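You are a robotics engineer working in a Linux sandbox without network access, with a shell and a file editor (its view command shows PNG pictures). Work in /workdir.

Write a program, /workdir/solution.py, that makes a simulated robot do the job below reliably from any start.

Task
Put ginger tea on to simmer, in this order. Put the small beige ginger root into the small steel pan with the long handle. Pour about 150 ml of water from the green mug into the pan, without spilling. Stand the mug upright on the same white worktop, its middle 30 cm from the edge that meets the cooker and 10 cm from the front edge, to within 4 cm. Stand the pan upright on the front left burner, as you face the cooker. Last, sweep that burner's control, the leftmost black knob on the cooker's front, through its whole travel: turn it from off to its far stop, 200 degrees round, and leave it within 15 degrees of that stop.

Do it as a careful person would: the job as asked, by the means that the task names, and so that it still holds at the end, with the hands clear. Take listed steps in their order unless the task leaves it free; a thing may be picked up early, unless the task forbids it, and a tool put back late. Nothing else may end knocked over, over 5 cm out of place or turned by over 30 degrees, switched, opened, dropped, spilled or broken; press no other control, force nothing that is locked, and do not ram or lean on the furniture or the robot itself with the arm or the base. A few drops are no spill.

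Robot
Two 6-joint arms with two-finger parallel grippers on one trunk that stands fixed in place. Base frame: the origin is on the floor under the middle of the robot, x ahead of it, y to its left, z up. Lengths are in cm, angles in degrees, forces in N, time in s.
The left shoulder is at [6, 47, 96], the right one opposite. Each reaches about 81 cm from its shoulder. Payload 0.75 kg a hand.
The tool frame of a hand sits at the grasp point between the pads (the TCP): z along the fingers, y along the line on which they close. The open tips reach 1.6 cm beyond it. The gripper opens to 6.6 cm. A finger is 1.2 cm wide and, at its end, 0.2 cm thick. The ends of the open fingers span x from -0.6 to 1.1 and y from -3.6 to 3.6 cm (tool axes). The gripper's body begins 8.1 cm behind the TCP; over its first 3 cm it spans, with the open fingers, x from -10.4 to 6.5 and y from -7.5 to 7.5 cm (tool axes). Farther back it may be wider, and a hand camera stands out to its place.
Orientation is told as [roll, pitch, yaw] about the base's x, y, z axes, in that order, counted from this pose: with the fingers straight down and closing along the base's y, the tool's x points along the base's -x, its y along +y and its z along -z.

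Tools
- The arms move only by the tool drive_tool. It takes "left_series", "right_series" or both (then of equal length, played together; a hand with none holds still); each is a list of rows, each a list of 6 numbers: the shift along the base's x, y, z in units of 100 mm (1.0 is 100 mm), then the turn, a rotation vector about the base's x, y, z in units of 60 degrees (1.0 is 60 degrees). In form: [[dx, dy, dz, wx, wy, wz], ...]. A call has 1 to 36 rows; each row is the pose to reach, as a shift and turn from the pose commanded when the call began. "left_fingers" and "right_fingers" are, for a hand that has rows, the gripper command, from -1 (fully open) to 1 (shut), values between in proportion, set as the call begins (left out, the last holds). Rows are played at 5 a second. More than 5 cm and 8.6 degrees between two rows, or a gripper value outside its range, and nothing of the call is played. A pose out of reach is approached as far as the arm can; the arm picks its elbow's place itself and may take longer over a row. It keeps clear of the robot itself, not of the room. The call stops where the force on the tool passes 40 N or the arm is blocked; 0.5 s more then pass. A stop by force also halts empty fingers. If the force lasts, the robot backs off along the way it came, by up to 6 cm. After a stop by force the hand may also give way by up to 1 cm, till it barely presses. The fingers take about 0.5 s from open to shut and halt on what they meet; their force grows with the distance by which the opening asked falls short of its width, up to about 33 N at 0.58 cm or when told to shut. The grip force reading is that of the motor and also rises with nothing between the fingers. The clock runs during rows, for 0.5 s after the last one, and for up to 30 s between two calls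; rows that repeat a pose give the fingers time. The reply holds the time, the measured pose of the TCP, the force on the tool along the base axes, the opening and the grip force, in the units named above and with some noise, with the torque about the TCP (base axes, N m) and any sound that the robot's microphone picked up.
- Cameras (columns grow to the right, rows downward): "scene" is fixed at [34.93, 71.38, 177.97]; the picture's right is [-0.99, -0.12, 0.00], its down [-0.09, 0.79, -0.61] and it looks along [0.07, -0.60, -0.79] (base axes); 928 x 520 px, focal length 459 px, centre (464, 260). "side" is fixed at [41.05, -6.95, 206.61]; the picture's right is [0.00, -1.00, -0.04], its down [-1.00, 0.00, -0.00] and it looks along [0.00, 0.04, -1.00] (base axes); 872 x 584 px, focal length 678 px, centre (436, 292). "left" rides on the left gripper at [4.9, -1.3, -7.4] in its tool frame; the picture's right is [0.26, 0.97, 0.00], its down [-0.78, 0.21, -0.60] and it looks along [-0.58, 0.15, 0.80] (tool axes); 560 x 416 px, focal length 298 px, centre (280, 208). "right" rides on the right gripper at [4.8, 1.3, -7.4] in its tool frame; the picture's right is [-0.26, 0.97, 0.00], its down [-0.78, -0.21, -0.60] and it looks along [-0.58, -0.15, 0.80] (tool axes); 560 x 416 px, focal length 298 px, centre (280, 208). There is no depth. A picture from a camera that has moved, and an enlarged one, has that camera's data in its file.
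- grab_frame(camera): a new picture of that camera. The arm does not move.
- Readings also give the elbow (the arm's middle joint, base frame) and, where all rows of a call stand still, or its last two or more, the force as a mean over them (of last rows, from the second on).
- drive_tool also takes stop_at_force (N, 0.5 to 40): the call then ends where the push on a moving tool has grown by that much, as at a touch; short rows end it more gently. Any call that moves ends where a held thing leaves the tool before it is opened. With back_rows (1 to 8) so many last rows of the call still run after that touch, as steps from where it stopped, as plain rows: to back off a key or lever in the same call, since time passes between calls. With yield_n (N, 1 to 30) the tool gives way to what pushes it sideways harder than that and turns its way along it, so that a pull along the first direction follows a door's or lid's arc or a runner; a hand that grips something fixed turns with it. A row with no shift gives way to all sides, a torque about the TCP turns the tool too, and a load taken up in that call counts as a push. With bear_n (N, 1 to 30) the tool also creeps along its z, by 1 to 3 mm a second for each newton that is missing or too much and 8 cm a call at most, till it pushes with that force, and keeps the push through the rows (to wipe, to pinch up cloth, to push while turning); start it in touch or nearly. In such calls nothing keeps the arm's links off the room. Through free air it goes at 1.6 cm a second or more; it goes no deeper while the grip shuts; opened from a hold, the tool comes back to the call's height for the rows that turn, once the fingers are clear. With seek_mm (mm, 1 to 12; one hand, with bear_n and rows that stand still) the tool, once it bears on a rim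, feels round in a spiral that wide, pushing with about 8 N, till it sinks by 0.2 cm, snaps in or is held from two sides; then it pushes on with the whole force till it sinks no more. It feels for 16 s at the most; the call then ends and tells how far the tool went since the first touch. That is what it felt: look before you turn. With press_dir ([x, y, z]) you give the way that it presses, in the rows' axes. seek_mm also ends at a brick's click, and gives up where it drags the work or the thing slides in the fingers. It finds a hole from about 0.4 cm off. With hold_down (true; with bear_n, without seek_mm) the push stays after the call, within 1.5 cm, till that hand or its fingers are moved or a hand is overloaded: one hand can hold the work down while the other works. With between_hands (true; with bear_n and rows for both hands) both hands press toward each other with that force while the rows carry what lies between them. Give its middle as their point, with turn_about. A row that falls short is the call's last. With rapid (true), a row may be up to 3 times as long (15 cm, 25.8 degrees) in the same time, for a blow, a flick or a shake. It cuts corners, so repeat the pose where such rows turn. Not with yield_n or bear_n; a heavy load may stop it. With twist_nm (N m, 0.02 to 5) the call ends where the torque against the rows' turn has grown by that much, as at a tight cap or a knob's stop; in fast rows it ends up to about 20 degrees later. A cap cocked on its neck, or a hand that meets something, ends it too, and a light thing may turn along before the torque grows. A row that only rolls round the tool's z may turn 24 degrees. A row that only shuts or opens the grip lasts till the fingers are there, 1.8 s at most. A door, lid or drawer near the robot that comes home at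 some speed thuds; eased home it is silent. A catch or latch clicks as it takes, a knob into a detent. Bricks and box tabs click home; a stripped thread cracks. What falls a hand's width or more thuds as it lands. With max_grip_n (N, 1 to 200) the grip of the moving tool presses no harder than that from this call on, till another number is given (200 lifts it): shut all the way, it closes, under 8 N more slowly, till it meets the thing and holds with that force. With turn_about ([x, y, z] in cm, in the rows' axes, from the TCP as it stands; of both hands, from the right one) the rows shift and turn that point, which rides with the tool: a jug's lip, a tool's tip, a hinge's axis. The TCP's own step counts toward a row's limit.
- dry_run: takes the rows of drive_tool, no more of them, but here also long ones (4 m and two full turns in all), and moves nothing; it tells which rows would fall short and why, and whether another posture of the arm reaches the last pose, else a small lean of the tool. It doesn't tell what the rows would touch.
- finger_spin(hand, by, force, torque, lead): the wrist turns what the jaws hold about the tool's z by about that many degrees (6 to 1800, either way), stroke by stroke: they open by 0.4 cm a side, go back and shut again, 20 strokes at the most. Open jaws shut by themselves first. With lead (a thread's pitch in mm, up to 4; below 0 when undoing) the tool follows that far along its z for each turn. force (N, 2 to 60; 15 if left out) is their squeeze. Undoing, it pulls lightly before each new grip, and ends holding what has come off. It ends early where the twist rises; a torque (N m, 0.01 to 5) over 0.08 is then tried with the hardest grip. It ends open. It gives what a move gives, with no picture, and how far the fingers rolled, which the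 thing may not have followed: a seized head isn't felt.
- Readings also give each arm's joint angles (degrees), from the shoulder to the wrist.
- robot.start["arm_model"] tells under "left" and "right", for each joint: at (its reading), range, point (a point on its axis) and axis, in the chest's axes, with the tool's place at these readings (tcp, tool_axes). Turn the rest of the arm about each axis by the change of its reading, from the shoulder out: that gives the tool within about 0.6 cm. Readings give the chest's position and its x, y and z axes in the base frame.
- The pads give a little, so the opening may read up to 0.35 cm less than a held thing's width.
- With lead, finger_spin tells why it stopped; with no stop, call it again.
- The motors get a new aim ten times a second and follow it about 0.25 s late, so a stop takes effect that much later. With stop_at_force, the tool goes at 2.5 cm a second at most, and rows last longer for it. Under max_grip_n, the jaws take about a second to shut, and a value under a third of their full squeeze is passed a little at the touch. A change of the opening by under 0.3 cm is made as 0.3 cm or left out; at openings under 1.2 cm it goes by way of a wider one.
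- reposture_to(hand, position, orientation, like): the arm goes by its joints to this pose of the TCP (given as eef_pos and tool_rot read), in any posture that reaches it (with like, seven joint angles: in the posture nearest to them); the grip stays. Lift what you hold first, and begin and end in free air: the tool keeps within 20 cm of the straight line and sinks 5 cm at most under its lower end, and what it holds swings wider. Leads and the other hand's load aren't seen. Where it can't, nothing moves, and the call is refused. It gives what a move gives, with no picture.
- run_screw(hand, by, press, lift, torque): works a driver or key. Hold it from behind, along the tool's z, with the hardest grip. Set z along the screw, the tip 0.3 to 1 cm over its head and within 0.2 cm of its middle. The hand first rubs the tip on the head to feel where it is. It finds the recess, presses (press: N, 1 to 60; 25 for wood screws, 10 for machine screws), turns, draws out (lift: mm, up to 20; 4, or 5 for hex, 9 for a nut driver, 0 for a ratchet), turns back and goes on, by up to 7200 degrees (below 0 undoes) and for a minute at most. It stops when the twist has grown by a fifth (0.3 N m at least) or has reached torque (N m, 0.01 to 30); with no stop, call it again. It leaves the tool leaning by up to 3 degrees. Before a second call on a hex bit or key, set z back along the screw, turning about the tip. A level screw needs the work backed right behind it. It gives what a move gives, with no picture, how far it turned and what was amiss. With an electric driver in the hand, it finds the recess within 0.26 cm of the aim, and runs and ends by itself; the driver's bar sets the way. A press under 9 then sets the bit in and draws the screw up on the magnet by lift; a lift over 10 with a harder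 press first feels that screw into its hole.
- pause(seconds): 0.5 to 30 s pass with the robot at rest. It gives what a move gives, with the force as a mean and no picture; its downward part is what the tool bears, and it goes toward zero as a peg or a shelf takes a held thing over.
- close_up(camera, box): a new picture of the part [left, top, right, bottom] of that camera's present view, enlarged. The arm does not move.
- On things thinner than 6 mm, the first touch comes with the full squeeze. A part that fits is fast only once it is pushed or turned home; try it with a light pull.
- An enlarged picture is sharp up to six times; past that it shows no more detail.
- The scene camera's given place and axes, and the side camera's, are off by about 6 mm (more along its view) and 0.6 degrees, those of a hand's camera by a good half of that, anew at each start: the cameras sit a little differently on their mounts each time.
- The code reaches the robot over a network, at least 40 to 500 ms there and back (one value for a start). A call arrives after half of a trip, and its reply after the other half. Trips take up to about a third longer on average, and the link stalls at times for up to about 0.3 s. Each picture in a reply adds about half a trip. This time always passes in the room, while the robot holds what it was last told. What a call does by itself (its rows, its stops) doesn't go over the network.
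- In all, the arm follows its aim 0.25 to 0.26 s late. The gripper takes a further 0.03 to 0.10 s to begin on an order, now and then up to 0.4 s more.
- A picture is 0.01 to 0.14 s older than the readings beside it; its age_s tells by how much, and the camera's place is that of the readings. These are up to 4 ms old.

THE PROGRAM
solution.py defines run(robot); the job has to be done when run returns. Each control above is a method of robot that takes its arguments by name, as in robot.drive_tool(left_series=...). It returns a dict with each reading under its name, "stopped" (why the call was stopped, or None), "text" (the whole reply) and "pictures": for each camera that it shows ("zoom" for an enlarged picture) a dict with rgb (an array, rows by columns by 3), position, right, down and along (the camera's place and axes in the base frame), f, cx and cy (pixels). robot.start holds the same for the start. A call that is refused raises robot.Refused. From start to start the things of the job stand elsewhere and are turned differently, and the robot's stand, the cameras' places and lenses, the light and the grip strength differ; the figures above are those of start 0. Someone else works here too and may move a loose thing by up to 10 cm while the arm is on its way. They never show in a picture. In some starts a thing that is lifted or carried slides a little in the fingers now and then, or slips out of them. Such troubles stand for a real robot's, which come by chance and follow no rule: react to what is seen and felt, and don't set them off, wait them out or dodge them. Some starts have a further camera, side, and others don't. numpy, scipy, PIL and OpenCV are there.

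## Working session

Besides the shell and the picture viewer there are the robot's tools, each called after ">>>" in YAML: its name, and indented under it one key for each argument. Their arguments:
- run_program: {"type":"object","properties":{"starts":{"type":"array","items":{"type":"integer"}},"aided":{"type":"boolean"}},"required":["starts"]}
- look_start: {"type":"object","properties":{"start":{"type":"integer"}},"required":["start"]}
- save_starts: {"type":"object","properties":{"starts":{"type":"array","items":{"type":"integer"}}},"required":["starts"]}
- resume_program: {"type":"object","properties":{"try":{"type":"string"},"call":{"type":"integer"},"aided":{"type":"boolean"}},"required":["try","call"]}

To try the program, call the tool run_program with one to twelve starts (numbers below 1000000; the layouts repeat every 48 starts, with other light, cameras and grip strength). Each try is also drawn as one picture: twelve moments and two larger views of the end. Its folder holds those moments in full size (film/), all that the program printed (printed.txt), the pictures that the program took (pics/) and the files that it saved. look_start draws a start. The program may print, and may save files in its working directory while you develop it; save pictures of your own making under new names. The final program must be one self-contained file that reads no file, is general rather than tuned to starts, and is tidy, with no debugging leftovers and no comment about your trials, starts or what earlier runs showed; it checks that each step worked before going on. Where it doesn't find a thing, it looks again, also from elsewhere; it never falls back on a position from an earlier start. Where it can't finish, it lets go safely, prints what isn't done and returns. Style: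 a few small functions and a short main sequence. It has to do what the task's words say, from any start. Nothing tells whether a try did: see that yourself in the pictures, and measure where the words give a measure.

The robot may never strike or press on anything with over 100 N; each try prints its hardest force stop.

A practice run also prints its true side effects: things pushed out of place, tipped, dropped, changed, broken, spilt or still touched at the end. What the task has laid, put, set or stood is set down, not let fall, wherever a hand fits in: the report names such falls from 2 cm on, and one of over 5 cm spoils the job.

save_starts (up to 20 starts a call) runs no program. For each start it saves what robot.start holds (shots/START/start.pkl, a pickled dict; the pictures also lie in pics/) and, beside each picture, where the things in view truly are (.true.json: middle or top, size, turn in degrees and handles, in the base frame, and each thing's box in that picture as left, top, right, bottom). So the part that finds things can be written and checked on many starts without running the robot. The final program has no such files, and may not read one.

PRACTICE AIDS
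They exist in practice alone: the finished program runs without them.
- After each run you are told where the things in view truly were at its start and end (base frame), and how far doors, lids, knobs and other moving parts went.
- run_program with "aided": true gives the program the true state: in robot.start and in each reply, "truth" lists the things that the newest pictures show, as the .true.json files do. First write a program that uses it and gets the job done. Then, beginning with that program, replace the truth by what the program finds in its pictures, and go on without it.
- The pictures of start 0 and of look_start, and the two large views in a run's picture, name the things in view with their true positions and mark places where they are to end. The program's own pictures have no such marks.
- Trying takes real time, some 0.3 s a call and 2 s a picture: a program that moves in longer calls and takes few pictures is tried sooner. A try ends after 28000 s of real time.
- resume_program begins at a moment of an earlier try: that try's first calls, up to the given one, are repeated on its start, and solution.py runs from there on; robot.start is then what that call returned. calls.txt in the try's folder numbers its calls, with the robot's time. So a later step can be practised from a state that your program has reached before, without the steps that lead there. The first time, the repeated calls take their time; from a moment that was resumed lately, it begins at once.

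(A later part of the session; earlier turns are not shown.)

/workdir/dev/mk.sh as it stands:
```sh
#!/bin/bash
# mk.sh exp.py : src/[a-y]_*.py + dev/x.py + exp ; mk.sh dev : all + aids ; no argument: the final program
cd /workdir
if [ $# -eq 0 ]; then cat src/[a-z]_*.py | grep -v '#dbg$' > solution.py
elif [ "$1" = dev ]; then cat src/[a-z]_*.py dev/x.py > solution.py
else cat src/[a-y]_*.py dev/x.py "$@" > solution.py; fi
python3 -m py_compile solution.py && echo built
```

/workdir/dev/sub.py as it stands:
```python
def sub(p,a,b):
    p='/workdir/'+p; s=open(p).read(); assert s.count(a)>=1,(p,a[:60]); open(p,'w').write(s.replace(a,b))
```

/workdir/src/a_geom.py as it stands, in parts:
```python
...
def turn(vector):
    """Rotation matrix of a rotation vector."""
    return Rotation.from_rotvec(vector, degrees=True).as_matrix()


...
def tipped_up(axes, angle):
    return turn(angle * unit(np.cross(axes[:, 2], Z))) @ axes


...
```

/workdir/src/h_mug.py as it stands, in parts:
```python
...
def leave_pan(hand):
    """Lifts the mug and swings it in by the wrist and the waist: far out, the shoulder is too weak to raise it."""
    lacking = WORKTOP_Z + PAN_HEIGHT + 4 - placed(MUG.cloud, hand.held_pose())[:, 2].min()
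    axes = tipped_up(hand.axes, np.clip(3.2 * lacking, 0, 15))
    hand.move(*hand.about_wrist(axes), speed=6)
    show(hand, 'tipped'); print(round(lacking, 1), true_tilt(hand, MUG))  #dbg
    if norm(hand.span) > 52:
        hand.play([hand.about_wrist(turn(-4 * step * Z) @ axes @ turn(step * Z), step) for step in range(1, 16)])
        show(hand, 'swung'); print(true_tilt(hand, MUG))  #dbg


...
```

>>> run_program:
  starts: [0,2,23]
  aided: true

```text
start 0: the program ran to its end; ended at 308 s after 167 calls; force stops 0; side effects: none; picture: runs/081_start0/film.png
truly, at the start (base frame, cm): ginger root middle [43.6, 0.8, 92.4], turned -80.0 degrees; milk pan middle [61.9, 1.9, 96.3], turned -125.0 degrees; mug middle [48.4, 12.9, 96.1], turned 150.0 degrees; left worktop top [54.0, 23.0, 91.4], turned -90.0 degrees; front left ring top [56.5, -26.5, 94.6], turned -90.0 degrees; front left knob middle [36.8, -22.9, 85.3], turned to 0.0 degrees (shut 0.0, open 200.0); back right knob middle [36.8, -60.0, 85.3], turned to 0.0 degrees (shut 0.0, open 200.0); back left knob middle [36.8, -34.0, 85.3], turned to 0.0 degrees (shut 0.0, open 200.0); front right knob middle [36.8, -71.1, 85.3], turned to 0.0 degrees (shut 0.0, open 200.0); burner cap middle [56.5, -67.5, 92.7], turned -90.0 degrees; burner cap middle [56.5, -26.5, 92.7], turned -90.0 degrees
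truly, at the end (base frame, cm): ginger root middle [43.6, 0.8, 92.4], turned -80.0 degrees; milk pan middle [61.9, 1.9, 96.3], turned -125.0 degrees; mug middle [50.6, 21.4, 96.1], turned 151.0 degrees; left worktop top [54.0, 23.0, 91.4], turned -90.0 degrees; front left ring top [56.5, -26.5, 94.6], turned -90.0 degrees; front left knob middle [36.8, -22.9, 85.3], turned to 0.0 degrees (shut 0.0, open 200.0); back right knob middle [36.8, -60.0, 85.3], turned to 0.0 degrees (shut 0.0, open 200.0); back left knob middle [36.8, -34.0, 85.3], turned to 0.0 degrees (shut 0.0, open 200.0); front right knob middle [36.8, -71.1, 85.3], turned to 0.0 degrees (shut 0.0, open 200.0); burner cap middle [56.5, -67.5, 92.7], turned -90.0 degrees; burner cap middle [56.5, -26.5, 92.7], turned -90.0 degrees
truly, parts that move: front left knob turns from 0 (shut) to 200 (open) degrees: 0 at the start, 0 to 0 on the way, 0 at the end; back right knob turns from 0 (shut) to 200 (open) degrees: 0 at the start, 0 to 0 on the way, 0 at the end; back left knob turns from 0 (shut) to 200 (open) degrees: 0 at the start, 0 to 0 on the way, 0 at the end; front right knob turns from 0 (shut) to 200 (open) degrees: 0 at the start, 0 to 0 on the way, 0 at the end; utensil drawer slides from 0 (shut) to 400 (open) mm: 0 at the start, 0 to 0 on the way, 0 at the end
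Setback: deliberate abort
poured 154.9001527760619
True

start 2: the program ran to its end; ended at 242 s after 164 calls; force stops 0; side effects: none; picture: runs/081_start2/film.png
truly, at the start (base frame, cm): ginger root middle [38.5, -6.6, 92.4], turned 97.0 degrees; milk pan middle [56.9, -3.2, 96.3], turned -125.0 degrees; mug middle [43.5, 7.9, 96.1], turned 150.0 degrees; left worktop top [49.0, 18.0, 91.4], turned -90.0 degrees; front left ring top [51.5, -31.5, 94.6], turned -90.0 degrees; front left knob middle [31.8, -27.9, 85.3], turned to 0.0 degrees (shut 0.0, open 200.0); burner cap middle [51.5, -31.5, 92.7], turned -90.0 degrees; back left knob middle [31.8, -39.0, 85.3], turned to 0.0 degrees (shut 0.0, open 200.0)
truly, at the end (base frame, cm): ginger root middle [38.5, -6.6, 92.4], turned 97.0 degrees; milk pan middle [56.9, -3.2, 96.3], turned -125.0 degrees; mug middle [45.9, 15.3, 96.1], turned 155.0 degrees; left worktop top [49.0, 18.0, 91.4], turned -90.0 degrees; front left ring top [51.5, -31.5, 94.6], turned -90.0 degrees; front left knob middle [31.8, -27.9, 85.3], turned to 0.0 degrees (shut 0.0, open 200.0); back left knob middle [31.8, -39.0, 85.3], turned to 0.0 degrees (shut 0.0, open 200.0); back right knob middle [31.8, -65.0, 85.3], turned to 0.0 degrees (shut 0.0, open 200.0); burner cap middle [51.5, -31.5, 92.7], turned -90.0 degrees; burner cap middle [51.5, -72.5, 92.7], turned -90.0 degrees; front right knob middle [31.8, -76.1, 85.3], turned to 0.0 degrees (shut 0.0, open 200.0); left hob grate middle [63.1, -34.4, 92.7], turned -90.0 degrees
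truly, parts that move: front left knob turns from 0 (shut) to 200 (open) degrees: 0 at the start, 0 to 0 on the way, 0 at the end; back left knob turns from 0 (shut) to 200 (open) degrees: 0 at the start, 0 to 0 on the way, 0 at the end; back right knob turns from 0 (shut) to 200 (open) degrees: 0 at the start, 0 to 0 on the way, 0 at the end; front right knob turns from 0 (shut) to 200 (open) degrees: 0 at the start, 0 to 0 on the way, 0 at the end; utensil drawer slides from 0 (shut) to 400 (open) mm: 0 at the start, 0 to 0 on the way, 0 at the end
Setback: deliberate abort
poured 154.90015277606184
True

start 23: the program ran to its end; ended at 298 s after 163 calls; force stops 0; side effects: none; picture: runs/081_start23/film.png
truly, at the start (base frame, cm): ginger root middle [33.2, 16.6, 92.4], turned -69.0 degrees; milk pan middle [51.9, 16.9, 96.3], turned -125.0 degrees; mug middle [38.4, 27.9, 96.1], turned 150.0 degrees; left worktop top [44.0, 38.0, 91.4], turned -90.0 degrees; front left ring top [46.5, -11.5, 94.6], turned -90.0 degrees; front left knob middle [26.8, -7.9, 85.3], turned to 0.0 degrees (shut 0.0, open 200.0); burner cap middle [46.5, -52.5, 92.7], turned -90.0 degrees; back right knob middle [26.8, -45.0, 85.3], turned to 0.0 degrees (shut 0.0, open 200.0); front right knob middle [26.8, -56.1, 85.3], turned to 0.0 degrees (shut 0.0, open 200.0); right hob grate middle [58.2, -49.6, 92.7], turned -90.0 degrees; back left knob middle [26.8, -19.0, 85.3], turned to 0.0 degrees (shut 0.0, open 200.0); pink gerbera middle [71.2, 13.6, 115.6], turned -90.0 degrees; apple middle [65.5, 30.2, 97.5], turned -104.0 degrees; pink gerbera middle [71.4, 18.8, 115.3], turned -90.0 degrees; orange middle [64.9, 44.8, 98.0], turned -54.0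 degrees
truly, at the end (base frame, cm): ginger root middle [33.2, 16.6, 92.4], turned -69.0 degrees; milk pan middle [51.9, 16.9, 96.3], turned -125.0 degrees; mug middle [40.9, 34.1, 96.1], turned 160.0 degrees; left worktop top [44.0, 38.0, 91.4], turned -90.0 degrees; front left ring top [46.5, -11.5, 94.6], turned -90.0 degrees; front left knob middle [26.8, -7.9, 85.3], turned to 0.0 degrees (shut 0.0, open 200.0); burner cap middle [46.5, -52.5, 92.7], turned -90.0 degrees; back right knob middle [26.8, -45.0, 85.3], turned to 0.0 degrees (shut 0.0, open 200.0); front right knob middle [26.8, -56.1, 85.3], turned to 0.0 degrees (shut 0.0, open 200.0); right hob grate middle [58.2, -49.6, 92.7], turned -90.0 degrees; orange middle [64.9, 44.8, 98.0], turned -54.0 degrees; back left knob middle [26.8, -19.0, 85.3], turned to 0.0 degrees (shut 0.0, open 200.0); apple middle [65.5, 30.2, 97.5], turned -104.0 degrees
truly, parts that move: front left knob turns from 0 (shut) to 200 (open) degrees: 0 at the start, 0 to 0 on the way, 0 at the end; back right knob turns from 0 (shut) to 200 (open) degrees: 0 at the start, 0 to 0 on the way, 0 at the end; front right knob turns from 0 (shut) to 200 (open) degrees: 0 at the start, 0 to 0 on the way, 0 at the end; back left knob turns from 0 (shut) to 200 (open) degrees: 0 at the start, 0 to 0 on the way, 0 at the end; utensil drawer slides from 0 (shut) to 400 (open) mm: 0 at the start, 0 to 0 on the way, 0 at the end
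Setback: deliberate abort
poured 148.16536352492872
True
```

```bash
cd /workdir; for s in 0 2 23; do echo == $s; grep -A1 -E "^(tipped|swung)" runs/081_start$s/log.txt | grep true | tr '\n' ' '; grep -E "^(STOP|SHORT)" runs/081_start$s/log.txt; echo; done; dev/mk.sh dev; cat dev/x.py | head -40
```

```text
== 0
3.5 ('true', 41, 101.6) ('true', 36, 102.3) 2.4 ('true', 39, 102.8) ('true', 34, 105.6) 
== 2
2.4 ('true', 40, 101.0) ('true', 35, 102.2) 1.2 ('true', 39, 102.5) ('true', 31, 105.3) 
== 23
4.6 ('true', 44, 102.7) 1.8 ('true', 40, 103.8) 
built


# ---- development aids
import pickle
from PIL import Image
np.set_printoptions(precision=2, suppress=True, linewidth=200)
def hands(robot):
    readings = dict(robot.start)
    return Hand(robot, "left", readings), Hand(robot, "right", readings)
def show(h, tag=''):
    L = h.readings; s = h.side
    print(tag, 't', L['t'], s[0], h.place, np.array(L[s+'_tool_rot']), 'F', np.round(L[s+'_wrist_force']), 'w', h.opening, L[s+'_gripper_force'], 'q', np.round(L[s+'_joint angles']), L.get('stopped') or '')
def keep(h, pic, name):
    pickle.dump({'pic': pic, 'state': {k: v for k, v in h.readings.items() if k not in ('pictures', 'arm_model')}, 'skew': h.skew}, open(name+'.pkl', 'wb'))
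    Image.fromarray(np.asarray(pic['rgb'])).save(name+'.png')
def snap(h, name, level=True):
    v = h.look(level); keep(h, h.readings['pictures'][h.side], name); return v
def zoom(h, cam, P, r, name=None):
    v = View(START['pictures'][cam]); u, w = v.project(np.asarray(P, float)); s = r*v.scale(np.asarray(P, float))
    box = [max(0, u-s), max(0, w-s), min(v.size[0], u+s), min(v.size[1], w+s)]
    p = h.call('close_up', camera=cam, box=[int(round(b)) for b in box])['pictures']['zoom']
    if name: keep(h, p, name)
    return View(p)
def truth(h, name):
    for t in h.readings.get('truth') or []:
        if t['name'] == name: return t
def brief(t): return t and {k: v for k, v in t.items() if k not in ('name', 'size', 'box', 'moves', 'axis', 'shut_open')}
def true_corner(h): k = truth(h, 'front left ring')['top']; return np.array([k[0]-15.5, k[1]+17.5, 91.4])
def true_mug(h):
    t = truth(h, 'mug'); return np.r_[np.array(t['centre'][:2])-1.9*heading(t['yaw'])[:2], t['foot_top_z'][0], t['yaw'], 0, 0]
def true_pan(h):
    t = truth(h, 'milk pan'); return np.r_[np.array(t['handles'][0][:2])-16.0*heading(t['yaw'])[:2], t['foot_top_z'][0], t['yaw'], 0, 0]
START = {}
_call = Hand.call
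COUNT = [0]
def _logged(self, control, **arguments):
    reply = _call(self, control, **arguments); COUNT[0] += 1
    for cam, pic in reply.get('pictures', {}).items():
        state = {k: v for k, v in self.readings.items() if k not in ('pictures', 'arm_model', 'text')}
        pickle.dump({'pic': pic, 'state': state, 'skew': self.skew, 'cam': cam}, open(f'p{COUNT[0]:03d}.pkl', 'wb'))
```

```bash
cd /workdir/dev; cat > ed.py <<'EOF'
from sub import sub
sub('src/h_mug.py','''    axes = tipped_up(hand.axes, np.clip(3.2 * lacking, 0, 15))
''','''    tip = np.clip(3.6 * lacking, 0, 15)
    axes = tipped_up(hand.axes, tip) @ turn(tip / 3 * Z)
''')
EOF
python3 ed.py; cd ..; dev/mk.sh dev
```

```text
built
```

>>> run_program:
  starts: [4805,4807,4814,4815,4816,4819,4821,4826,4828,4832,4833,4834]

```text
start 4805: the program ran to its end; ended at 351 s after 208 calls; force stops 0; side effects: none; picture: runs/082_start4805/film.png
truly, at the start (base frame, cm): ginger root middle [33.6, 6.4, 92.4], turned -105.0 degrees; milk pan middle [51.9, 11.9, 96.3], turned -125.0 degrees; mug middle [38.4, 22.9, 96.1], turned 150.0 degrees; left worktop top [44.0, 33.0, 91.4], turned -90.0 degrees; front left ring top [46.5, -16.5, 94.6], turned -90.0 degrees; front left knob middle [26.8, -12.9, 85.3], turned to 0.0 degrees (shut 0.0, open 200.0); burner cap middle [46.5, -57.5, 92.7], turned -90.0 degrees; back right knob middle [26.8, -50.0, 85.3], turned to 0.0 degrees (shut 0.0, open 200.0); front right knob middle [26.8, -61.1, 85.3], turned to 0.0 degrees (shut 0.0, open 200.0); right hob grate middle [58.2, -54.6, 92.7], turned -90.0 degrees; back left knob middle [26.8, -24.0, 85.3], turned to 0.0 degrees (shut 0.0, open 200.0); burner cap middle [46.5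, -16.5, 92.7], turned -90.0 degrees; pink gerbera middle [71.2, 8.6, 115.6], turned -90.0 degrees; left hob grate middle [58.2, -19.4, 92.7], turned -90.0 degrees; apple middle [65.5, 25.2, 97.5], turned -104.0 degrees; pink gerbera middle [71.4, 13.8, 115.3], turned -90.0 degrees
truly, at the end (base frame, cm): ginger root middle [46.5, -16.9, 96.1], turned -36.0 degrees; milk pan middle [42.1, -23.1, 99.5], turned -127.0 degrees; mug middle [40.7, 30.8, 96.1], turned 156.0 degrees; left worktop top [44.0, 33.0, 91.4], turned -90.0 degrees; front left ring top [46.5, -16.5, 94.6], turned -90.0 degrees; front left knob middle [26.8, -12.9, 85.3], turned to 200.0 degrees (shut 0.0, open 200.0); back right knob middle [26.8, -50.0, 85.3], turned to 0.0 degrees (shut 0.0, open 200.0); burner cap middle [46.5, -57.5, 92.7], turned -90.0 degrees; front right knob middle [26.8, -61.1, 85.3], turned to 0.0 degrees (shut 0.0, open 200.0); right hob grate middle [58.2, -54.6, 92.7], turned -90.0 degrees; back left knob middle [26.8, -24.0, 85.3], turned to 0.0 degrees (shut 0.0, open 200.0); orange middle [64.9, 39.8, 98.0], turned -54.0 degrees; burner cap middle [46.5, -16.5, 92.7], turned -90.0 degrees; left hob grate middle [58.2, -19.3, 92.7], turned -90.0 degrees
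truly, parts that move: front left knob turns from 0 (shut) to 200 (open) degrees: 0 at the start, 0 to 200 on the way, 200 at the end; back right knob turns from 0 (shut) to 200 (open) degrees: 0 at the start, 0 to 0 on the way, 0 at the end; front right knob turns from 0 (shut) to 200 (open) degrees: 0 at the start, 0 to 0 on the way, 0 at the end; back left knob turns from 0 (shut) to 200 (open) degrees: 0 at the start, 0 to 0 on the way, 0 at the end; utensil drawer slides from 0 (shut) to 400 (open) mm: 0 at the start, 0 to 0 on the way, 0 at the end; oven door turns from 0 (shut) to 88 (open) degrees: -0 at the start, -0 to -0 on the way, -0 at the end
poured 150.0895890252525
Done.

start 4807: the program ran to its end; ended at 363 s after 223 calls; force stops 0; side effects: none; picture: runs/082_start4807/film.png
truly, at the start (base frame, cm): ginger root middle [34.1, 10.7, 92.4], turned -99.0 degrees; milk pan middle [51.9, 11.9, 96.3], turned -125.0 degrees; mug middle [38.4, 22.9, 96.1], turned 150.0 degrees; left worktop top [44.0, 33.0, 91.4], turned -90.0 degrees; front left ring top [46.5, -16.5, 94.6], turned -90.0 degrees; front left knob middle [26.8, -12.9, 85.3], turned to 0.0 degrees (shut 0.0, open 200.0); burner cap middle [46.5, -57.5, 92.7], turned -90.0 degrees; back right knob middle [26.8, -50.0, 85.3], turned to 0.0 degrees (shut 0.0, open 200.0); front right knob middle [26.8, -61.1, 85.3], turned to 0.0 degrees (shut 0.0, open 200.0); right hob grate middle [58.2, -54.6, 92.7], turned -90.0 degrees; back left knob middle [26.8, -24.0, 85.3], turned to 0.0 degrees (shut 0.0, open 200.0); burner cap middle [46.5, -16.5, 92.7], turned -90.0 degrees; pink gerbera middle [71.2, 8.6, 115.6], turned -90.0 degrees; left hob grate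 middle [58.2, -19.4, 92.7], turned -90.0 degrees; apple middle [65.5, 25.2, 97.5], turned -104.0 degrees; pink gerbera middle [71.4, 13.8, 115.3], turned -90.0 degrees
truly, at the end (base frame, cm): ginger root middle [45.4, -15.2, 96.1], turned -34.0 degrees; milk pan middle [42.0, -22.0, 99.5], turned -125.0 degrees; mug middle [40.5, 31.2, 96.1], turned 160.0 degrees; left worktop top [44.0, 33.0, 91.4], turned -90.0 degrees; front left ring top [46.5, -16.5, 94.6], turned -90.0 degrees; front left knob middle [26.8, -12.9, 85.3], turned to 199.7 degrees (shut 0.0, open 200.0); back right knob middle [26.8, -50.0, 85.3], turned to 0.0 degrees (shut 0.0, open 200.0); burner cap middle [46.5, -57.5, 92.7], turned -90.0 degrees; front right knob middle [26.8, -61.1, 85.3], turned to 0.0 degrees (shut 0.0, open 200.0); right hob grate middle [58.2, -54.6, 92.7], turned -90.0 degrees; back left knob middle [26.8, -24.0, 85.3], turned to 0.0 degrees (shut 0.0, open 200.0); orange middle [64.9, 39.8, 98.0], turned -54.0 degrees; burner cap middle [46.5, -16.5, 92.7], turned -90.0 degrees
truly, parts that move: front left knob turns from 0 (shut) to 200 (open) degrees: 0 at the start, 0 to 200 on the way, 199.7 at the end; back right knob turns from 0 (shut) to 200 (open) degrees: 0 at the start, 0 to 0 on the way, 0 at the end; front right knob turns from 0 (shut) to 200 (open) degrees: 0 at the start, 0 to 0 on the way, 0 at the end; back left knob turns from 0 (shut) to 200 (open) degrees: 0 at the start, 0 to 0 on the way, 0 at the end; utensil drawer slides from 0 (shut) to 400 (open) mm: 0 at the start, 0 to 0 on the way, 0 at the end; oven door turns from 0 (shut) to 88 (open) degrees: -0 at the start, -0 to -0 on the way, -0 at the end
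poured 160.19177290195222
Done.

start 4814: the program ran to its end; ended at 428 s after 223 calls; force stops 0; side effects: none; picture: runs/082_start4814/film.png
truly, at the start (base frame, cm): ginger root middle [34.3, 7.7, 92.4], turned 72.0 degrees; milk pan middle [51.9, 11.9, 96.3], turned -125.0 degrees; mug middle [38.4, 22.9, 96.1], turned 150.0 degrees; left worktop top [44.0, 33.0, 91.4], turned -90.0 degrees; front left ring top [46.5, -16.5, 94.6], turned -90.0 degrees; front left knob middle [26.8, -12.9, 85.3], turned to 0.0 degrees (shut 0.0, open 200.0); burner cap middle [46.5, -57.5, 92.7], turned -90.0 degrees; back right knob middle [26.8, -50.0, 85.3], turned to 0.0 degrees (shut 0.0, open 200.0); front right knob middle [26.8, -61.1, 85.3], turned to 0.0 degrees (shut 0.0, open 200.0); right hob grate middle [58.2, -54.6, 92.7], turned -90.0 degrees; back left knob middle [26.8, -24.0, 85.3], turned to 0.0 degrees (shut 0.0, open 200.0); burner cap middle [46.5, -16.5, 92.7], turned -90.0 degrees; pink gerbera middle [71.2, 8.6, 115.6], turned -90.0 degrees; apple middle [65.5, 25.2, 97.5], turned -104.0 degrees; pink gerbera middle [71.4, 13.8, 115.3], turned -90.0 degrees; left hob grate middle [58.2, -19.4, 92.7], turned -90.0 degrees
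truly, at the end (base frame, cm): ginger root middle [47.1, -15.8, 96.1], turned 150.0 degrees; milk pan middle [42.7, -22.6, 99.5], turned -126.0 degrees; mug middle [40.4, 31.3, 96.1], turned 158.0 degrees; left worktop top [44.0, 33.0, 91.4], turned -90.0 degrees; front left ring top [46.5, -16.5, 94.6], turned -90.0 degrees; front left knob middle [26.8, -12.9, 85.3], turned to 200.0 degrees (shut 0.0, open 200.0); back right knob middle [26.8, -50.0, 85.3], turned to 0.0 degrees (shut 0.0, open 200.0); burner cap middle [46.5, -57.5, 92.7], turned -90.0 degrees; front right knob middle [26.8, -61.1, 85.3], turned to 0.0 degrees (shut 0.0, open 200.0); right hob grate middle [58.2, -54.6, 92.7], turned -90.0 degrees; back left knob middle [26.8, -24.0, 85.3], turned to 0.0 degrees (shut 0.0, open 200.0); orange middle [64.9, 39.8, 98.0], turned -54.0 degrees; burner cap middle [46.5, -16.5, 92.7], turned -90.0 degrees; left hob grate middle [58.2, -19.3, 92.7], turned -90.0 degrees
truly, parts that move: front left knob turns from 0 (shut) to 200 (open) degrees: 0 at the start, 0 to 200 on the way, 200 at the end; back right knob turns from 0 (shut) to 200 (open) degrees: 0 at the start, 0 to 0 on the way, 0 at the end; front right knob turns from 0 (shut) to 200 (open) degrees: 0 at the start, 0 to 0 on the way, 0 at the end; back left knob turns from 0 (shut) to 200 (open) degrees: 0 at the start, 0 to 0 on the way, 0 at the end; utensil drawer slides from 0 (shut) to 400 (open) mm: 0 at the start, 0 to 0 on the way, 0 at the end; oven door turns from 0 (shut) to 88 (open) degrees: -0 at the start, -0 to -0 on the way, -0 at the end
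poured 161.15388565211407
Done.

start 4815: the program ran to its end; ended at 378 s after 227 calls; force stops 0; side effects: none; picture: runs/082_start4815/film.png
truly, at the start (base frame, cm): ginger root middle [34.8, 8.1, 92.4], turned 94.0 degrees; milk pan middle [51.9, 11.9, 96.3], turned -125.0 degrees; mug middle [38.4, 22.9, 96.1], turned 150.0 degrees; left worktop top [44.0, 33.0, 91.4], turned -90.0 degrees; front left ring top [46.5, -16.5, 94.6], turned -90.0 degrees; front left knob middle [26.8, -12.9, 85.3], turned to 0.0 degrees (shut 0.0, open 200.0); burner cap middle [46.5, -57.5, 92.7], turned -90.0 degrees; back right knob middle [26.8, -50.0, 85.3], turned to 0.0 degrees (shut 0.0, open 200.0); front right knob middle [26.8, -61.1, 85.3], turned to 0.0 degrees (shut 0.0, open 200.0); right hob grate middle [58.2, -54.6, 92.7], turned -90.0 degrees; back left knob middle [26.8, -24.0, 85.3], turned to 0.0 degrees (shut 0.0, open 200.0); pink gerbera middle [71.2, 8.6, 115.6], turned -90.0 degrees; burner cap middle [46.5, -16.5, 92.7], turned -90.0 degrees; pink gerbera middle [71.4, 13.8, 115.3], turned -90.0 degrees; apple middle [65.5, 25.2, 97.5], turned -104.0 degrees; left hob grate middle [58.2, -19.4, 92.7], turned -90.0 degrees
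truly, at the end (base frame, cm): ginger root middle [46.9, -14.4, 96.1], turned 152.0 degrees; milk pan middle [42.2, -22.0, 99.5], turned -126.0 degrees; mug middle [40.7, 30.1, 96.1], turned 166.0 degrees; left worktop top [44.0, 33.0, 91.4], turned -90.0 degrees; front left ring top [46.5, -16.5, 94.6], turned -90.0 degrees; front left knob middle [26.8, -12.9, 85.3], turned to 195.2 degrees (shut 0.0, open 200.0); back right knob middle [26.8, -50.0, 85.3], turned to 0.0 degrees (shut 0.0, open 200.0); burner cap middle [46.5, -57.5, 92.7], turned -90.0 degrees; front right knob middle [26.8, -61.1, 85.3], turned to 0.0 degrees (shut 0.0, open 200.0); right hob grate middle [58.2, -54.6, 92.7], turned -90.0 degrees; back left knob middle [26.8, -24.0, 85.3], turned to 0.0 degrees (shut 0.0, open 200.0); orange middle [64.9, 39.8, 98.0], turned -54.0 degrees; burner cap middle [46.5, -16.5, 92.7], turned -90.0 degrees
truly, parts that move: front left knob turns from 0 (shut) to 200 (open) degrees: 0 at the start, 0 to 195.2 on the way, 195.2 at the end; back right knob turns from 0 (shut) to 200 (open) degrees: 0 at the start, 0 to 0 on the way, 0 at the end; front right knob turns from 0 (shut) to 200 (open) degrees: 0 at the start, 0 to 0 on the way, 0 at the end; back left knob turns from 0 (shut) to 200 (open) degrees: 0 at the start, 0 to 0 on the way, 0 at the end; utensil drawer slides from 0 (shut) to 400 (open) mm: 0 at the start, 0 to 0 on the way, 0 at the end; oven door turns from 0 (shut) to 88 (open) degrees: -0 at the start, -0 to -0 on the way, -0 at the end
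poured 168.36973127832812
STOP stopped in row 6 (right hand): the held thing left the tool; the commanded 
STOP stopped in row 8 (right hand): the held thing left the tool; the commanded 
Done.

start 4816: the program ran to its end; ended at 479 s after 306 calls; force stops 0; side effects: none; picture: runs/082_start4816/film.png
truly, at the start (base frame, cm): ginger root middle [33.4, 5.7, 92.4], turned -65.0 degrees; milk pan middle [51.9, 11.9, 96.3], turned -125.0 degrees; mug middle [38.4, 22.9, 96.1], turned 150.0 degrees; left worktop top [44.0, 33.0, 91.4], turned -90.0 degrees; front left ring top [46.5, -16.5, 94.6], turned -90.0 degrees; front left knob middle [26.8, -12.9, 85.3], turned to 0.0 degrees (shut 0.0, open 200.0); burner cap middle [46.5, -57.5, 92.7], turned -90.0 degrees; back right knob middle [26.8, -50.0, 85.3], turned to 0.0 degrees (shut 0.0, open 200.0); front right knob middle [26.8, -61.1, 85.3], turned to 0.0 degrees (shut 0.0, open 200.0); right hob grate middle [58.2, -54.6, 92.7], turned -90.0 degrees; back left knob middle [26.8, -24.0, 85.3], turned to 0.0 degrees (shut 0.0, open 200.0); burner cap middle [46.5, -16.5, 92.7], turned -90.0 degrees; pink gerbera middle [71.2, 8.6, 115.6], turned -90.0 degrees; left hob grate middle [58.2, -19.4, 92.7], turned -90.0 degrees; apple middle [65.5, 25.2, 97.5], turned -104.0 degrees; pink gerbera middle [71.4, 13.8, 115.3], turned -90.0 degrees
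truly, at the end (base frame, cm): ginger root middle [47.2, -14.6, 96.1], turned -34.0 degrees; milk pan middle [41.4, -22.1, 99.5], turned -125.0 degrees; mug middle [40.7, 31.3, 96.1], turned 153.0 degrees; left worktop top [44.0, 33.0, 91.4], turned -90.0 degrees; front left ring top [46.5, -16.5, 94.6], turned -90.0 degrees; front left knob middle [26.8, -12.9, 85.3], turned to 200.0 degrees (shut 0.0, open 200.0); back right knob middle [26.8, -50.0, 85.3], turned to 0.0 degrees (shut 0.0, open 200.0); burner cap middle [46.5, -57.5, 92.7], turned -90.0 degrees; front right knob middle [26.8, -61.1, 85.3], turned to 0.0 degrees (shut 0.0, open 200.0); right hob grate middle [58.2, -54.6, 92.7], turned -90.0 degrees; back left knob middle [26.8, -24.0, 85.3], turned to 0.0 degrees (shut 0.0, open 200.0); orange middle [64.9, 39.8, 98.0], turned -54.0 degrees; burner cap middle [46.5, -16.5, 92.7], turned -90.0 degrees
truly, parts that move: front left knob turns from 0 (shut) to 200 (open) degrees: 0 at the start, 0 to 200 on the way, 200 at the end; back right knob turns from 0 (shut) to 200 (open) degrees: 0 at the start, 0 to 0 on the way, 0 at the end; front right knob turns from 0 (shut) to 200 (open) degrees: 0 at the start, 0 to 0 on the way, 0 at the end; back left knob turns from 0 (shut) to 200 (open) degrees: 0 at the start, 0 to 0 on the way, 0 at the end; utensil drawer slides from 0 (shut) to 400 (open) mm: 0 at the start, 0 to 0 on the way, 0 at the end; oven door turns from 0 (shut) to 88 (open) degrees: -0 at the start, -0 to -0 on the way, -0 at the end
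Setback: the pan doesn't show from near by
STOP stopped in row 6 (left hand): the held thing left the tool; the commanded p
Setback: the ginger isn't between the fingers
poured 161.63494202719502
STOP stopped in row 4 (right hand): the held thing left the tool; the commanded 
Done.

start 4819: the program ran to its end; ended at 438 s after 222 calls; force stops 0; side effects: none; picture: runs/082_start4819/film.png
truly, at the start (base frame, cm): ginger root middle [33.7, 11.0, 92.4], turned 77.0 degrees; milk pan middle [51.9, 11.9, 96.3], turned -125.0 degrees; mug middle [38.4, 22.9, 96.1], turned 150.0 degrees; left worktop top [44.0, 33.0, 91.4], turned -90.0 degrees; front left ring top [46.5, -16.5, 94.6], turned -90.0 degrees; front left knob middle [26.8, -12.9, 85.3], turned to 0.0 degrees (shut 0.0, open 200.0); burner cap middle [46.5, -57.5, 92.7], turned -90.0 degrees; back right knob middle [26.8, -50.0, 85.3], turned to 0.0 degrees (shut 0.0, open 200.0); front right knob middle [26.8, -61.1, 85.3], turned to 0.0 degrees (shut 0.0, open 200.0); right hob grate middle [58.2, -54.6, 92.7], turned -90.0 degrees; back left knob middle [26.8, -24.0, 85.3], turned to 0.0 degrees (shut 0.0, open 200.0); burner cap middle [46.5, -16.5, 92.7], turned -90.0 degrees; pink gerbera middle [71.2, 8.6, 115.6], turned -90.0 degrees; left hob grate middle [58.2, -19.4, 92.7], turned -90.0 degrees; pink gerbera middle [71.4, 13.8, 115.3], turned -90.0 degrees; apple middle [65.5, 25.2, 97.5], turned -104.0 degrees
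truly, at the end (base frame, cm): ginger root middle [47.6, -16.5, 96.1], turned 149.0 degrees; milk pan middle [42.0, -23.7, 99.5], turned -128.0 degrees; mug middle [40.6, 30.8, 96.1], turned 159.0 degrees; left worktop top [44.0, 33.0, 91.4], turned -90.0 degrees; front left ring top [46.5, -16.5, 94.6], turned -90.0 degrees; front left knob middle [26.8, -12.9, 85.3], turned to 200.0 degrees (shut 0.0, open 200.0); back right knob middle [26.8, -50.0, 85.3], turned to 0.0 degrees (shut 0.0, open 200.0); burner cap middle [46.5, -57.5, 92.7], turned -90.0 degrees; front right knob middle [26.8, -61.1, 85.3], turned to 0.0 degrees (shut 0.0, open 200.0); right hob grate middle [58.2, -54.6, 92.7], turned -90.0 degrees; back left knob middle [26.8, -24.0, 85.3], turned to 0.0 degrees (shut 0.0, open 200.0); orange middle [64.9, 39.8, 98.0], turned -54.0 degrees; burner cap middle [46.5, -16.5, 92.7], turned -90.0 degrees; left hob grate middle [58.2, -19.3, 92.7], turned -90.0 degrees
truly, parts that move: front left knob turns from 0 (shut) to 200 (open) degrees: 0 at the start, 0 to 200 on the way, 200 at the end; back right knob turns from 0 (shut) to 200 (open) degrees: 0 at the start, 0 to 0 on the way, 0 at the end; front right knob turns from 0 (shut) to 200 (open) degrees: 0 at the start, 0 to 0 on the way, 0 at the end; back left knob turns from 0 (shut) to 200 (open) degrees: 0 at the start, 0 to 0 on the way, 0 at the end; utensil drawer slides from 0 (shut) to 400 (open) mm: 0 at the start, 0 to 0 on the way, 0 at the end; oven door turns from 0 (shut) to 88 (open) degrees: -0 at the start, -0 to -0 on the way, -0 at the end
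poured 146.24113802460502
STOP stopped in row 8 (right hand): the held thing left the tool; the commanded 
Done.

start 4821: the program ran to its end; ended at 388 s after 234 calls; force stops 0; side effects: none; picture: runs/082_start4821/film.png
truly, at the start (base frame, cm): ginger root middle [38.3, 11.3, 92.4], turned -90.0 degrees; milk pan middle [56.9, 16.9, 96.3], turned -125.0 degrees; mug middle [43.4, 27.9, 96.1], turned 150.0 degrees; left worktop top [49.0, 38.0, 91.4], turned -90.0 degrees; front left ring top [51.5, -11.5, 94.6], turned -90.0 degrees; front left knob middle [31.8, -7.9, 85.3], turned to 0.0 degrees (shut 0.0, open 200.0); back right knob middle [31.8, -45.0, 85.3], turned to 0.0 degrees (shut 0.0, open 200.0); front right knob middle [31.8, -56.1, 85.3], turned to 0.0 degrees (shut 0.0, open 200.0); burner cap middle [51.5, -52.5, 92.7], turned -90.0 degrees; right hob grate middle [63.2, -49.6, 92.7], turned -90.0 degrees; back left knob middle [31.8, -19.0, 85.3], turned to 0.0 degrees (shut 0.0, open 200.0)
truly, at the end (base frame, cm): ginger root middle [51.2, -11.0, 96.1], turned -29.0 degrees; milk pan middle [46.8, -17.6, 99.5], turned -126.0 degrees; mug middle [44.9, 35.2, 96.1], turned 163.0 degrees; left worktop top [49.0, 38.0, 91.4], turned -90.0 degrees; front left ring top [51.5, -11.5, 94.6], turned -90.0 degrees; front left knob middle [31.8, -7.9, 85.3], turned to 198.0 degrees (shut 0.0, open 200.0); back right knob middle [31.8, -45.0, 85.3], turned to 0.0 degrees (shut 0.0, open 200.0); front right knob middle [31.8, -56.1, 85.3], turned to 0.0 degrees (shut 0.0, open 200.0); burner cap middle [51.5, -52.5, 92.7], turned -90.0 degrees; right hob grate middle [63.2, -49.6, 92.7], turned -90.0 degrees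; back left knob middle [31.8, -19.0, 85.3], turned to 0.0 degrees (shut 0.0, open 200.0)
truly, parts that move: front left knob turns from 0 (shut) to 200 (open) degrees: 0 at the start, 0 to 200 on the way, 198 at the end; back right knob turns from 0 (shut) to 200 (open) degrees: 0 at the start, 0 to 0 on the way, 0 at the end; front right knob turns from 0 (shut) to 200 (open) degrees: 0 at the start, 0 to 0 on the way, 0 at the end; back left knob turns from 0 (shut) to 200 (open) degrees: 0 at the start, 0 to 0 on the way, 0 at the end; utensil drawer slides from 0 (shut) to 400 (open) mm: 0 at the start, 0 to 0 on the way, 0 at the end; oven door turns from 0 (shut) to 88 (open) degrees: -0 at the start, -0 to -0 on the way, -0 at the end
poured 146.24113802460502
STOP stopped in row 8 (right hand): the held thing left the tool; the commanded 
Done.

start 4826: the program ran to its end; ended at 369 s after 226 calls; force stops 0; side effects: none; picture: runs/082_start4826/film.png
truly, at the start (base frame, cm): ginger root middle [33.7, 8.1, 92.4], turned -106.0 degrees; milk pan middle [51.9, 11.9, 96.3], turned -125.0 degrees; mug middle [38.4, 22.9, 96.1], turned 150.0 degrees; left worktop top [44.0, 33.0, 91.4], turned -90.0 degrees; front left ring top [46.5, -16.5, 94.6], turned -90.0 degrees; front left knob middle [26.8, -12.9, 85.3], turned to 0.0 degrees (shut 0.0, open 200.0); burner cap middle [46.5, -57.5, 92.7], turned -90.0 degrees; back right knob middle [26.8, -50.0, 85.3], turned to 0.0 degrees (shut 0.0, open 200.0); front right knob middle [26.8, -61.1, 85.3], turned to 0.0 degrees (shut 0.0, open 200.0); right hob grate middle [58.2, -54.6, 92.7], turned -90.0 degrees; back left knob middle [26.8, -24.0, 85.3], turned to 0.0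 degrees (shut 0.0, open 200.0); burner cap middle [46.5, -16.5, 92.7], turned -90.0 degrees; left hob grate middle [58.2, -19.4, 92.7], turned -90.0 degrees; pink gerbera middle [71.2, 8.6, 115.6], turned -90.0 degrees; apple middle [65.5, 25.2, 97.5], turned -104.0 degrees; pink gerbera middle [71.4, 13.8, 115.3], turned -90.0 degrees
truly, at the end (base frame, cm): ginger root middle [45.8, -16.2, 96.2], turned -29.0 degrees; milk pan middle [41.1, -23.4, 99.5], turned -125.0 degrees; mug middle [39.9, 29.9, 96.1], turned 163.0 degrees; left worktop top [44.0, 33.0, 91.4], turned -90.0 degrees; front left ring top [46.5, -16.5, 94.6], turned -90.0 degrees; front left knob middle [26.8, -12.9, 85.3], turned to 200.0 degrees (shut 0.0, open 200.0); back right knob middle [26.8, -50.0, 85.3], turned to 0.0 degrees (shut 0.0, open 200.0); burner cap middle [46.5, -57.5, 92.7], turned -90.0 degrees; front right knob middle [26.8, -61.1, 85.3], turned to 0.0 degrees (shut 0.0, open 200.0); right hob grate middle [58.2, -54.6, 92.7], turned -90.0 degrees; back left knob middle [26.8, -24.0, 85.3], turned to 0.0 degrees (shut 0.0, open 200.0); orange middle [64.9, 39.8, 98.0], turned -54.0 degrees; burner cap middle [46.5, -16.5, 92.7], turned -90.0 degrees
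truly, parts that move: front left knob turns from 0 (shut) to 200 (open) degrees: 0 at the start, 0 to 200 on the way, 200 at the end; back right knob turns from 0 (shut) to 200 (open) degrees: 0 at the start, 0 to 0 on the way, 0 at the end; front right knob turns from 0 (shut) to 200 (open) degrees: 0 at the start, 0 to 0 on the way, 0 at the end; back left knob turns from 0 (shut) to 200 (open) degrees: 0 at the start, 0 to 0 on the way, 0 at the end; utensil drawer slides from 0 (shut) to 400 (open) mm: 0 at the start, 0 to 0 on the way, 0 at the end; oven door turns from 0 (shut) to 88 (open) degrees: -0 at the start, -0 to -0 on the way, -0 at the end
poured 155.86226552622372
Done.

start 4828: the program ran to its end; ended at 401 s after 240 calls; force stops 0; side effects: none; picture: runs/082_start4828/film.png
truly, at the start (base frame, cm): ginger root middle [33.6, 6.0, 92.4], turned 97.0 degrees; milk pan middle [51.9, 11.9, 96.3], turned -125.0 degrees; mug middle [38.4, 22.9, 96.1], turned 150.0 degrees; left worktop top [44.0, 33.0, 91.4], turned -90.0 degrees; front left ring top [46.5, -16.5, 94.6], turned -90.0 degrees; front left knob middle [26.8, -12.9, 85.3], turned to 0.0 degrees (shut 0.0, open 200.0); burner cap middle [46.5, -57.5, 92.7], turned -90.0 degrees; back right knob middle [26.8, -50.0, 85.3], turned to 0.0 degrees (shut 0.0, open 200.0); front right knob middle [26.8, -61.1, 85.3], turned to 0.0 degrees (shut 0.0, open 200.0); right hob grate middle [58.2, -54.6, 92.7], turned -90.0 degrees; back left knob middle [26.8, -24.0, 85.3], turned to 0.0 degrees (shut 0.0, open 200.0); burner cap middle [46.5, -16.5, 92.7], turned -90.0 degrees; left hob grate middle [58.2, -19.4, 92.7], turned -90.0 degrees; pink gerbera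 middle [71.2, 8.6, 115.6], turned -90.0 degrees; apple middle [65.5, 25.2, 97.5], turned -104.0 degrees
truly, at the end (base frame, cm): ginger root middle [49.9, -14.7, 96.1], turned 149.0 degrees; milk pan middle [42.2, -22.7, 99.5], turned -128.0 degrees; mug middle [41.1, 31.4, 96.1], turned 157.0 degrees; left worktop top [44.0, 33.0, 91.4], turned -90.0 degrees; front left ring top [46.5, -16.5, 94.6], turned -90.0 degrees; front left knob middle [26.8, -12.9, 85.3], turned to 200.0 degrees (shut 0.0, open 200.0); back right knob middle [26.8, -50.0, 85.3], turned to 0.0 degrees (shut 0.0, open 200.0); burner cap middle [46.5, -57.5, 92.7], turned -90.0 degrees; front right knob middle [26.8, -61.1, 85.3], turned to 0.0 degrees (shut 0.0, open 200.0); right hob grate middle [58.2, -54.6, 92.7], turned -90.0 degrees; back left knob middle [26.8, -24.0, 85.3], turned to 0.0 degrees (shut 0.0, open 200.0); orange middle [64.9, 39.8, 98.0], turned -54.0 degrees; burner cap middle [46.5, -16.5, 92.7], turned -90.0 degrees; left hob grate middle [58.2, -19.3, 92.7], turned -90.0 degrees
truly, parts that move: front left knob turns from 0 (shut) to 200 (open) degrees: 0 at the start, 0 to 200 on the way, 200 at the end; back right knob turns from 0 (shut) to 200 (open) degrees: 0 at the start, 0 to 0 on the way, 0 at the end; front right knob turns from 0 (shut) to 200 (open) degrees: 0 at the start, 0 to 0 on the way, 0 at the end; back left knob turns from 0 (shut) to 200 (open) degrees: 0 at the start, 0 to 0 on the way, 0 at the end; utensil drawer slides from 0 (shut) to 400 (open) mm: 0 at the start, 0 to 0 on the way, 0 at the end; oven door turns from 0 (shut) to 88 (open) degrees: -0 at the start, -0 to -0 on the way, -0 at the end
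poured 151.05170177541436
STOP stopped in row 4 (right hand): the held thing left the tool; the commanded 
STOP stopped in row 5 (right hand): the held thing left the tool; the commanded 
Done.

start 4832: the program ran to its end; ended at 396 s after 229 calls; force stops 0; side effects: none; picture: runs/082_start4832/film.png
truly, at the start (base frame, cm): ginger root middle [34.3, 7.9, 92.4], turned -84.0 degrees; milk pan middle [51.9, 11.9, 96.3], turned -125.0 degrees; mug middle [38.4, 22.9, 96.1], turned 150.0 degrees; left worktop top [44.0, 33.0, 91.4], turned -90.0 degrees; front left ring top [46.5, -16.5, 94.6], turned -90.0 degrees; front left knob middle [26.8, -12.9, 85.3], turned to 0.0 degrees (shut 0.0, open 200.0); burner cap middle [46.5, -57.5, 92.7], turned -90.0 degrees; back right knob middle [26.8, -50.0, 85.3], turned to 0.0 degrees (shut 0.0, open 200.0); front right knob middle [26.8, -61.1, 85.3], turned to 0.0 degrees (shut 0.0, open 200.0); right hob grate middle [58.2, -54.6, 92.7], turned -90.0 degrees; back left knob middle [26.8, -24.0, 85.3], turned to 0.0 degrees (shut 0.0, open 200.0); burner cap middle [46.5, -16.5, 92.7], turned -90.0 degrees; pink gerbera middle [71.2, 8.6, 115.6], turned -90.0 degrees; apple middle [65.5, 25.2, 97.5], turned -104.0 degrees; pink gerbera middle [71.4, 13.8, 115.3], turned -90.0 degrees; left hob grate middle [58.2, -19.4, 92.7], turned -90.0 degrees
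truly, at the end (base frame, cm): ginger root middle [46.6, -14.9, 96.1], turned -38.0 degrees; milk pan middle [42.4, -21.2, 99.5], turned -126.0 degrees; mug middle [40.3, 30.6, 96.1], turned 156.0 degrees; left worktop top [44.0, 33.0, 91.4], turned -90.0 degrees; front left ring top [46.5, -16.5, 94.6], turned -90.0 degrees; front left knob middle [26.8, -12.9, 85.3], turned to 200.0 degrees (shut 0.0, open 200.0); back right knob middle [26.8, -50.0, 85.3], turned to 0.0 degrees (shut 0.0, open 200.0); burner cap middle [46.5, -57.5, 92.7], turned -90.0 degrees; front right knob middle [26.8, -61.1, 85.3], turned to 0.0 degrees (shut 0.0, open 200.0); right hob grate middle [58.2, -54.6, 92.7], turned -90.0 degrees; back left knob middle [26.8, -24.0, 85.3], turned to 0.0 degrees (shut 0.0, open 200.0); orange middle [64.9, 39.8, 98.0], turned -54.0 degrees; burner cap middle [46.5, -16.5, 92.7], turned -90.0 degrees
truly, parts that move: front left knob turns from 0 (shut) to 200 (open) degrees: 0 at the start, 0 to 200 on the way, 200 at the end; back right knob turns from 0 (shut) to 200 (open) degrees: 0 at the start, 0 to 0 on the way, 0 at the end; front right knob turns from 0 (shut) to 200 (open) degrees: 0 at the start, 0 to 0 on the way, 0 at the end; back left knob turns from 0 (shut) to 200 (open) degrees: 0 at the start, 0 to 0 on the way, 0 at the end; utensil drawer slides from 0 (shut) to 400 (open) mm: 0 at the start, 0 to 0 on the way, 0 at the end; oven door turns from 0 (shut) to 88 (open) degrees: -0 at the start, -0 to -0 on the way, -0 at the end
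poured 142.39268702395754
Done.

start 4833: the program ran to its end; ended at 385 s after 237 calls; force stops 0; side effects: none; picture: runs/082_start4833/film.png
truly, at the start (base frame, cm): ginger root middle [32.8, 9.2, 92.4], turned 88.0 degrees; milk pan middle [51.9, 11.9, 96.3], turned -125.0 degrees; mug middle [38.4, 22.9, 96.1], turned 150.0 degrees; left worktop top [44.0, 33.0, 91.4], turned -90.0 degrees; front left ring top [46.5, -16.5, 94.6], turned -90.0 degrees; front left knob middle [26.8, -12.9, 85.3], turned to 0.0 degrees (shut 0.0, open 200.0); burner cap middle [46.5, -57.5, 92.7], turned -90.0 degrees; back right knob middle [26.8, -50.0, 85.3], turned to 0.0 degrees (shut 0.0, open 200.0); front right knob middle [26.8, -61.1, 85.3], turned to 0.0 degrees (shut 0.0, open 200.0); right hob grate middle [58.2, -54.6, 92.7], turned -90.0 degrees; back left knob middle [26.8, -24.0, 85.3], turned to 0.0 degrees (shut 0.0, open 200.0); burner cap middle [46.5, -16.5, 92.7], turned -90.0 degrees; pink gerbera middle [71.2, 8.6, 115.6], turned -90.0 degrees; left hob grate middle [58.2, -19.4, 92.7], turned -90.0 degrees; pink gerbera middle [71.4, 13.8, 115.3], turned -90.0 degrees
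truly, at the end (base frame, cm): ginger root middle [46.2, -15.9, 96.1], turned 146.0 degrees; milk pan middle [41.4, -23.1, 99.5], turned -127.0 degrees; mug middle [40.8, 31.9, 96.1], turned 153.0 degrees; left worktop top [44.0, 33.0, 91.4], turned -90.0 degrees; front left ring top [46.5, -16.5, 94.6], turned -90.0 degrees; front left knob middle [26.8, -12.9, 85.3], turned to 200.0 degrees (shut 0.0, open 200.0); back right knob middle [26.8, -50.0, 85.3], turned to 0.0 degrees (shut 0.0, open 200.0); burner cap middle [46.5, -57.5, 92.7], turned -90.0 degrees; front right knob middle [26.8, -61.1, 85.3], turned to 0.0 degrees (shut 0.0, open 200.0); right hob grate middle [58.2, -54.6, 92.7], turned -90.0 degrees; back left knob middle [26.8, -24.0, 85.3], turned to 0.0 degrees (shut 0.0, open 200.0); orange middle [64.9, 39.8, 98.0], turned -54.0 degrees; burner cap middle [46.5, -16.5, 92.7], turned -90.0 degrees; left hob grate middle [58.2, -19.3, 92.7], turned -90.0 degrees
truly, parts that move: front left knob turns from 0 (shut) to 200 (open) degrees: 0 at the start, 0 to 200 on the way, 200 at the end; back right knob turns from 0 (shut) to 200 (open) degrees: 0 at the start, 0 to 0 on the way, 0 at the end; front right knob turns from 0 (shut) to 200 (open) degrees: 0 at the start, 0 to 0 on the way, 0 at the end; back left knob turns from 0 (shut) to 200 (open) degrees: 0 at the start, 0 to 0 on the way, 0 at the end; utensil drawer slides from 0 (shut) to 400 (open) mm: 0 at the start, 0 to 0 on the way, 0 at the end; oven door turns from 0 (shut) to 88 (open) degrees: -0 at the start, -0 to -0 on the way, -0 at the end
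poured 163.55916752751878
STOP stopped in row 3 (right hand): the held thing left the tool; the commanded 
STOP stopped in row 3 (right hand): the held thing left the tool; the commanded 
Done.

start 4834: the program ran to its end; ended at 354 s after 218 calls; force stops 0; side effects: none; picture: runs/082_start4834/film.png
truly, at the start (base frame, cm): ginger root middle [33.6, 6.7, 92.4], turned 113.0 degrees; milk pan middle [51.9, 11.9, 96.3], turned -125.0 degrees; mug middle [38.4, 22.9, 96.1], turned 150.0 degrees; left worktop top [44.0, 33.0, 91.4], turned -90.0 degrees; front left ring top [46.5, -16.5, 94.6], turned -90.0 degrees; front left knob middle [26.8, -12.9, 85.3], turned to 0.0 degrees (shut 0.0, open 200.0); burner cap middle [46.5, -57.5, 92.7], turned -90.0 degrees; back right knob middle [26.8, -50.0, 85.3], turned to 0.0 degrees (shut 0.0, open 200.0); front right knob middle [26.8, -61.1, 85.3], turned to 0.0 degrees (shut 0.0, open 200.0); right hob grate middle [58.2, -54.6, 92.7], turned -90.0 degrees; back left knob middle [26.8, -24.0, 85.3], turned to 0.0 degrees (shut 0.0, open 200.0); burner cap middle [46.5, -16.5, 92.7], turned -90.0 degrees; pink gerbera middle [71.2, 8.6, 115.6], turned -90.0 degrees; left hob grate middle [58.2, -19.4, 92.7], turned -90.0 degrees; apple middle [65.5, 25.2, 97.5], turned -104.0 degrees; pink gerbera middle [71.4, 13.8, 115.3], turned -90.0 degrees
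truly, at the end (base frame, cm): ginger root middle [47.0, -16.2, 96.1], turned 146.0 degrees; milk pan middle [42.3, -22.9, 99.5], turned -127.0 degrees; mug middle [40.7, 31.7, 96.1], turned 154.0 degrees; left worktop top [44.0, 33.0, 91.4], turned -90.0 degrees; front left ring top [46.5, -16.5, 94.6], turned -90.0 degrees; front left knob middle [26.8, -12.9, 85.3], turned to 200.0 degrees (shut 0.0, open 200.0); back right knob middle [26.8, -50.0, 85.3], turned to 0.0 degrees (shut 0.0, open 200.0); burner cap middle [46.5, -57.5, 92.7], turned -90.0 degrees; front right knob middle [26.8, -61.1, 85.3], turned to 0.0 degrees (shut 0.0, open 200.0); right hob grate middle [58.2, -54.6, 92.7], turned -90.0 degrees; back left knob middle [26.8, -24.0, 85.3], turned to 0.0 degrees (shut 0.0, open 200.0); orange middle [64.9, 39.8, 98.0], turned -54.0 degrees; burner cap middle [46.5, -16.5, 92.7], turned -90.0 degrees; left hob grate middle [58.2, -19.3, 92.7], turned -90.0 degrees
truly, parts that move: front left knob turns from 0 (shut) to 200 (open) degrees: 0 at the start, 0 to 200 on the way, 200 at the end; back right knob turns from 0 (shut) to 200 (open) degrees: 0 at the start, 0 to 0 on the way, 0 at the end; front right knob turns from 0 (shut) to 200 (open) degrees: 0 at the start, 0 to 0 on the way, 0 at the end; back left knob turns from 0 (shut) to 200 (open) degrees: 0 at the start, 0 to 0 on the way, 0 at the end; utensil drawer slides from 0 (shut) to 400 (open) mm: 0 at the start, 0 to 0 on the way, 0 at the end; oven door turns from 0 (shut) to 88 (open) degrees: -0 at the start, -0 to -0 on the way, -0 at the end
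poured 152.01381452557624
STOP stopped in row 7 (right hand): the held thing left the tool; the commanded 
STOP stopped in row 8 (right hand): the held thing left the tool; the commanded 
Done.
```

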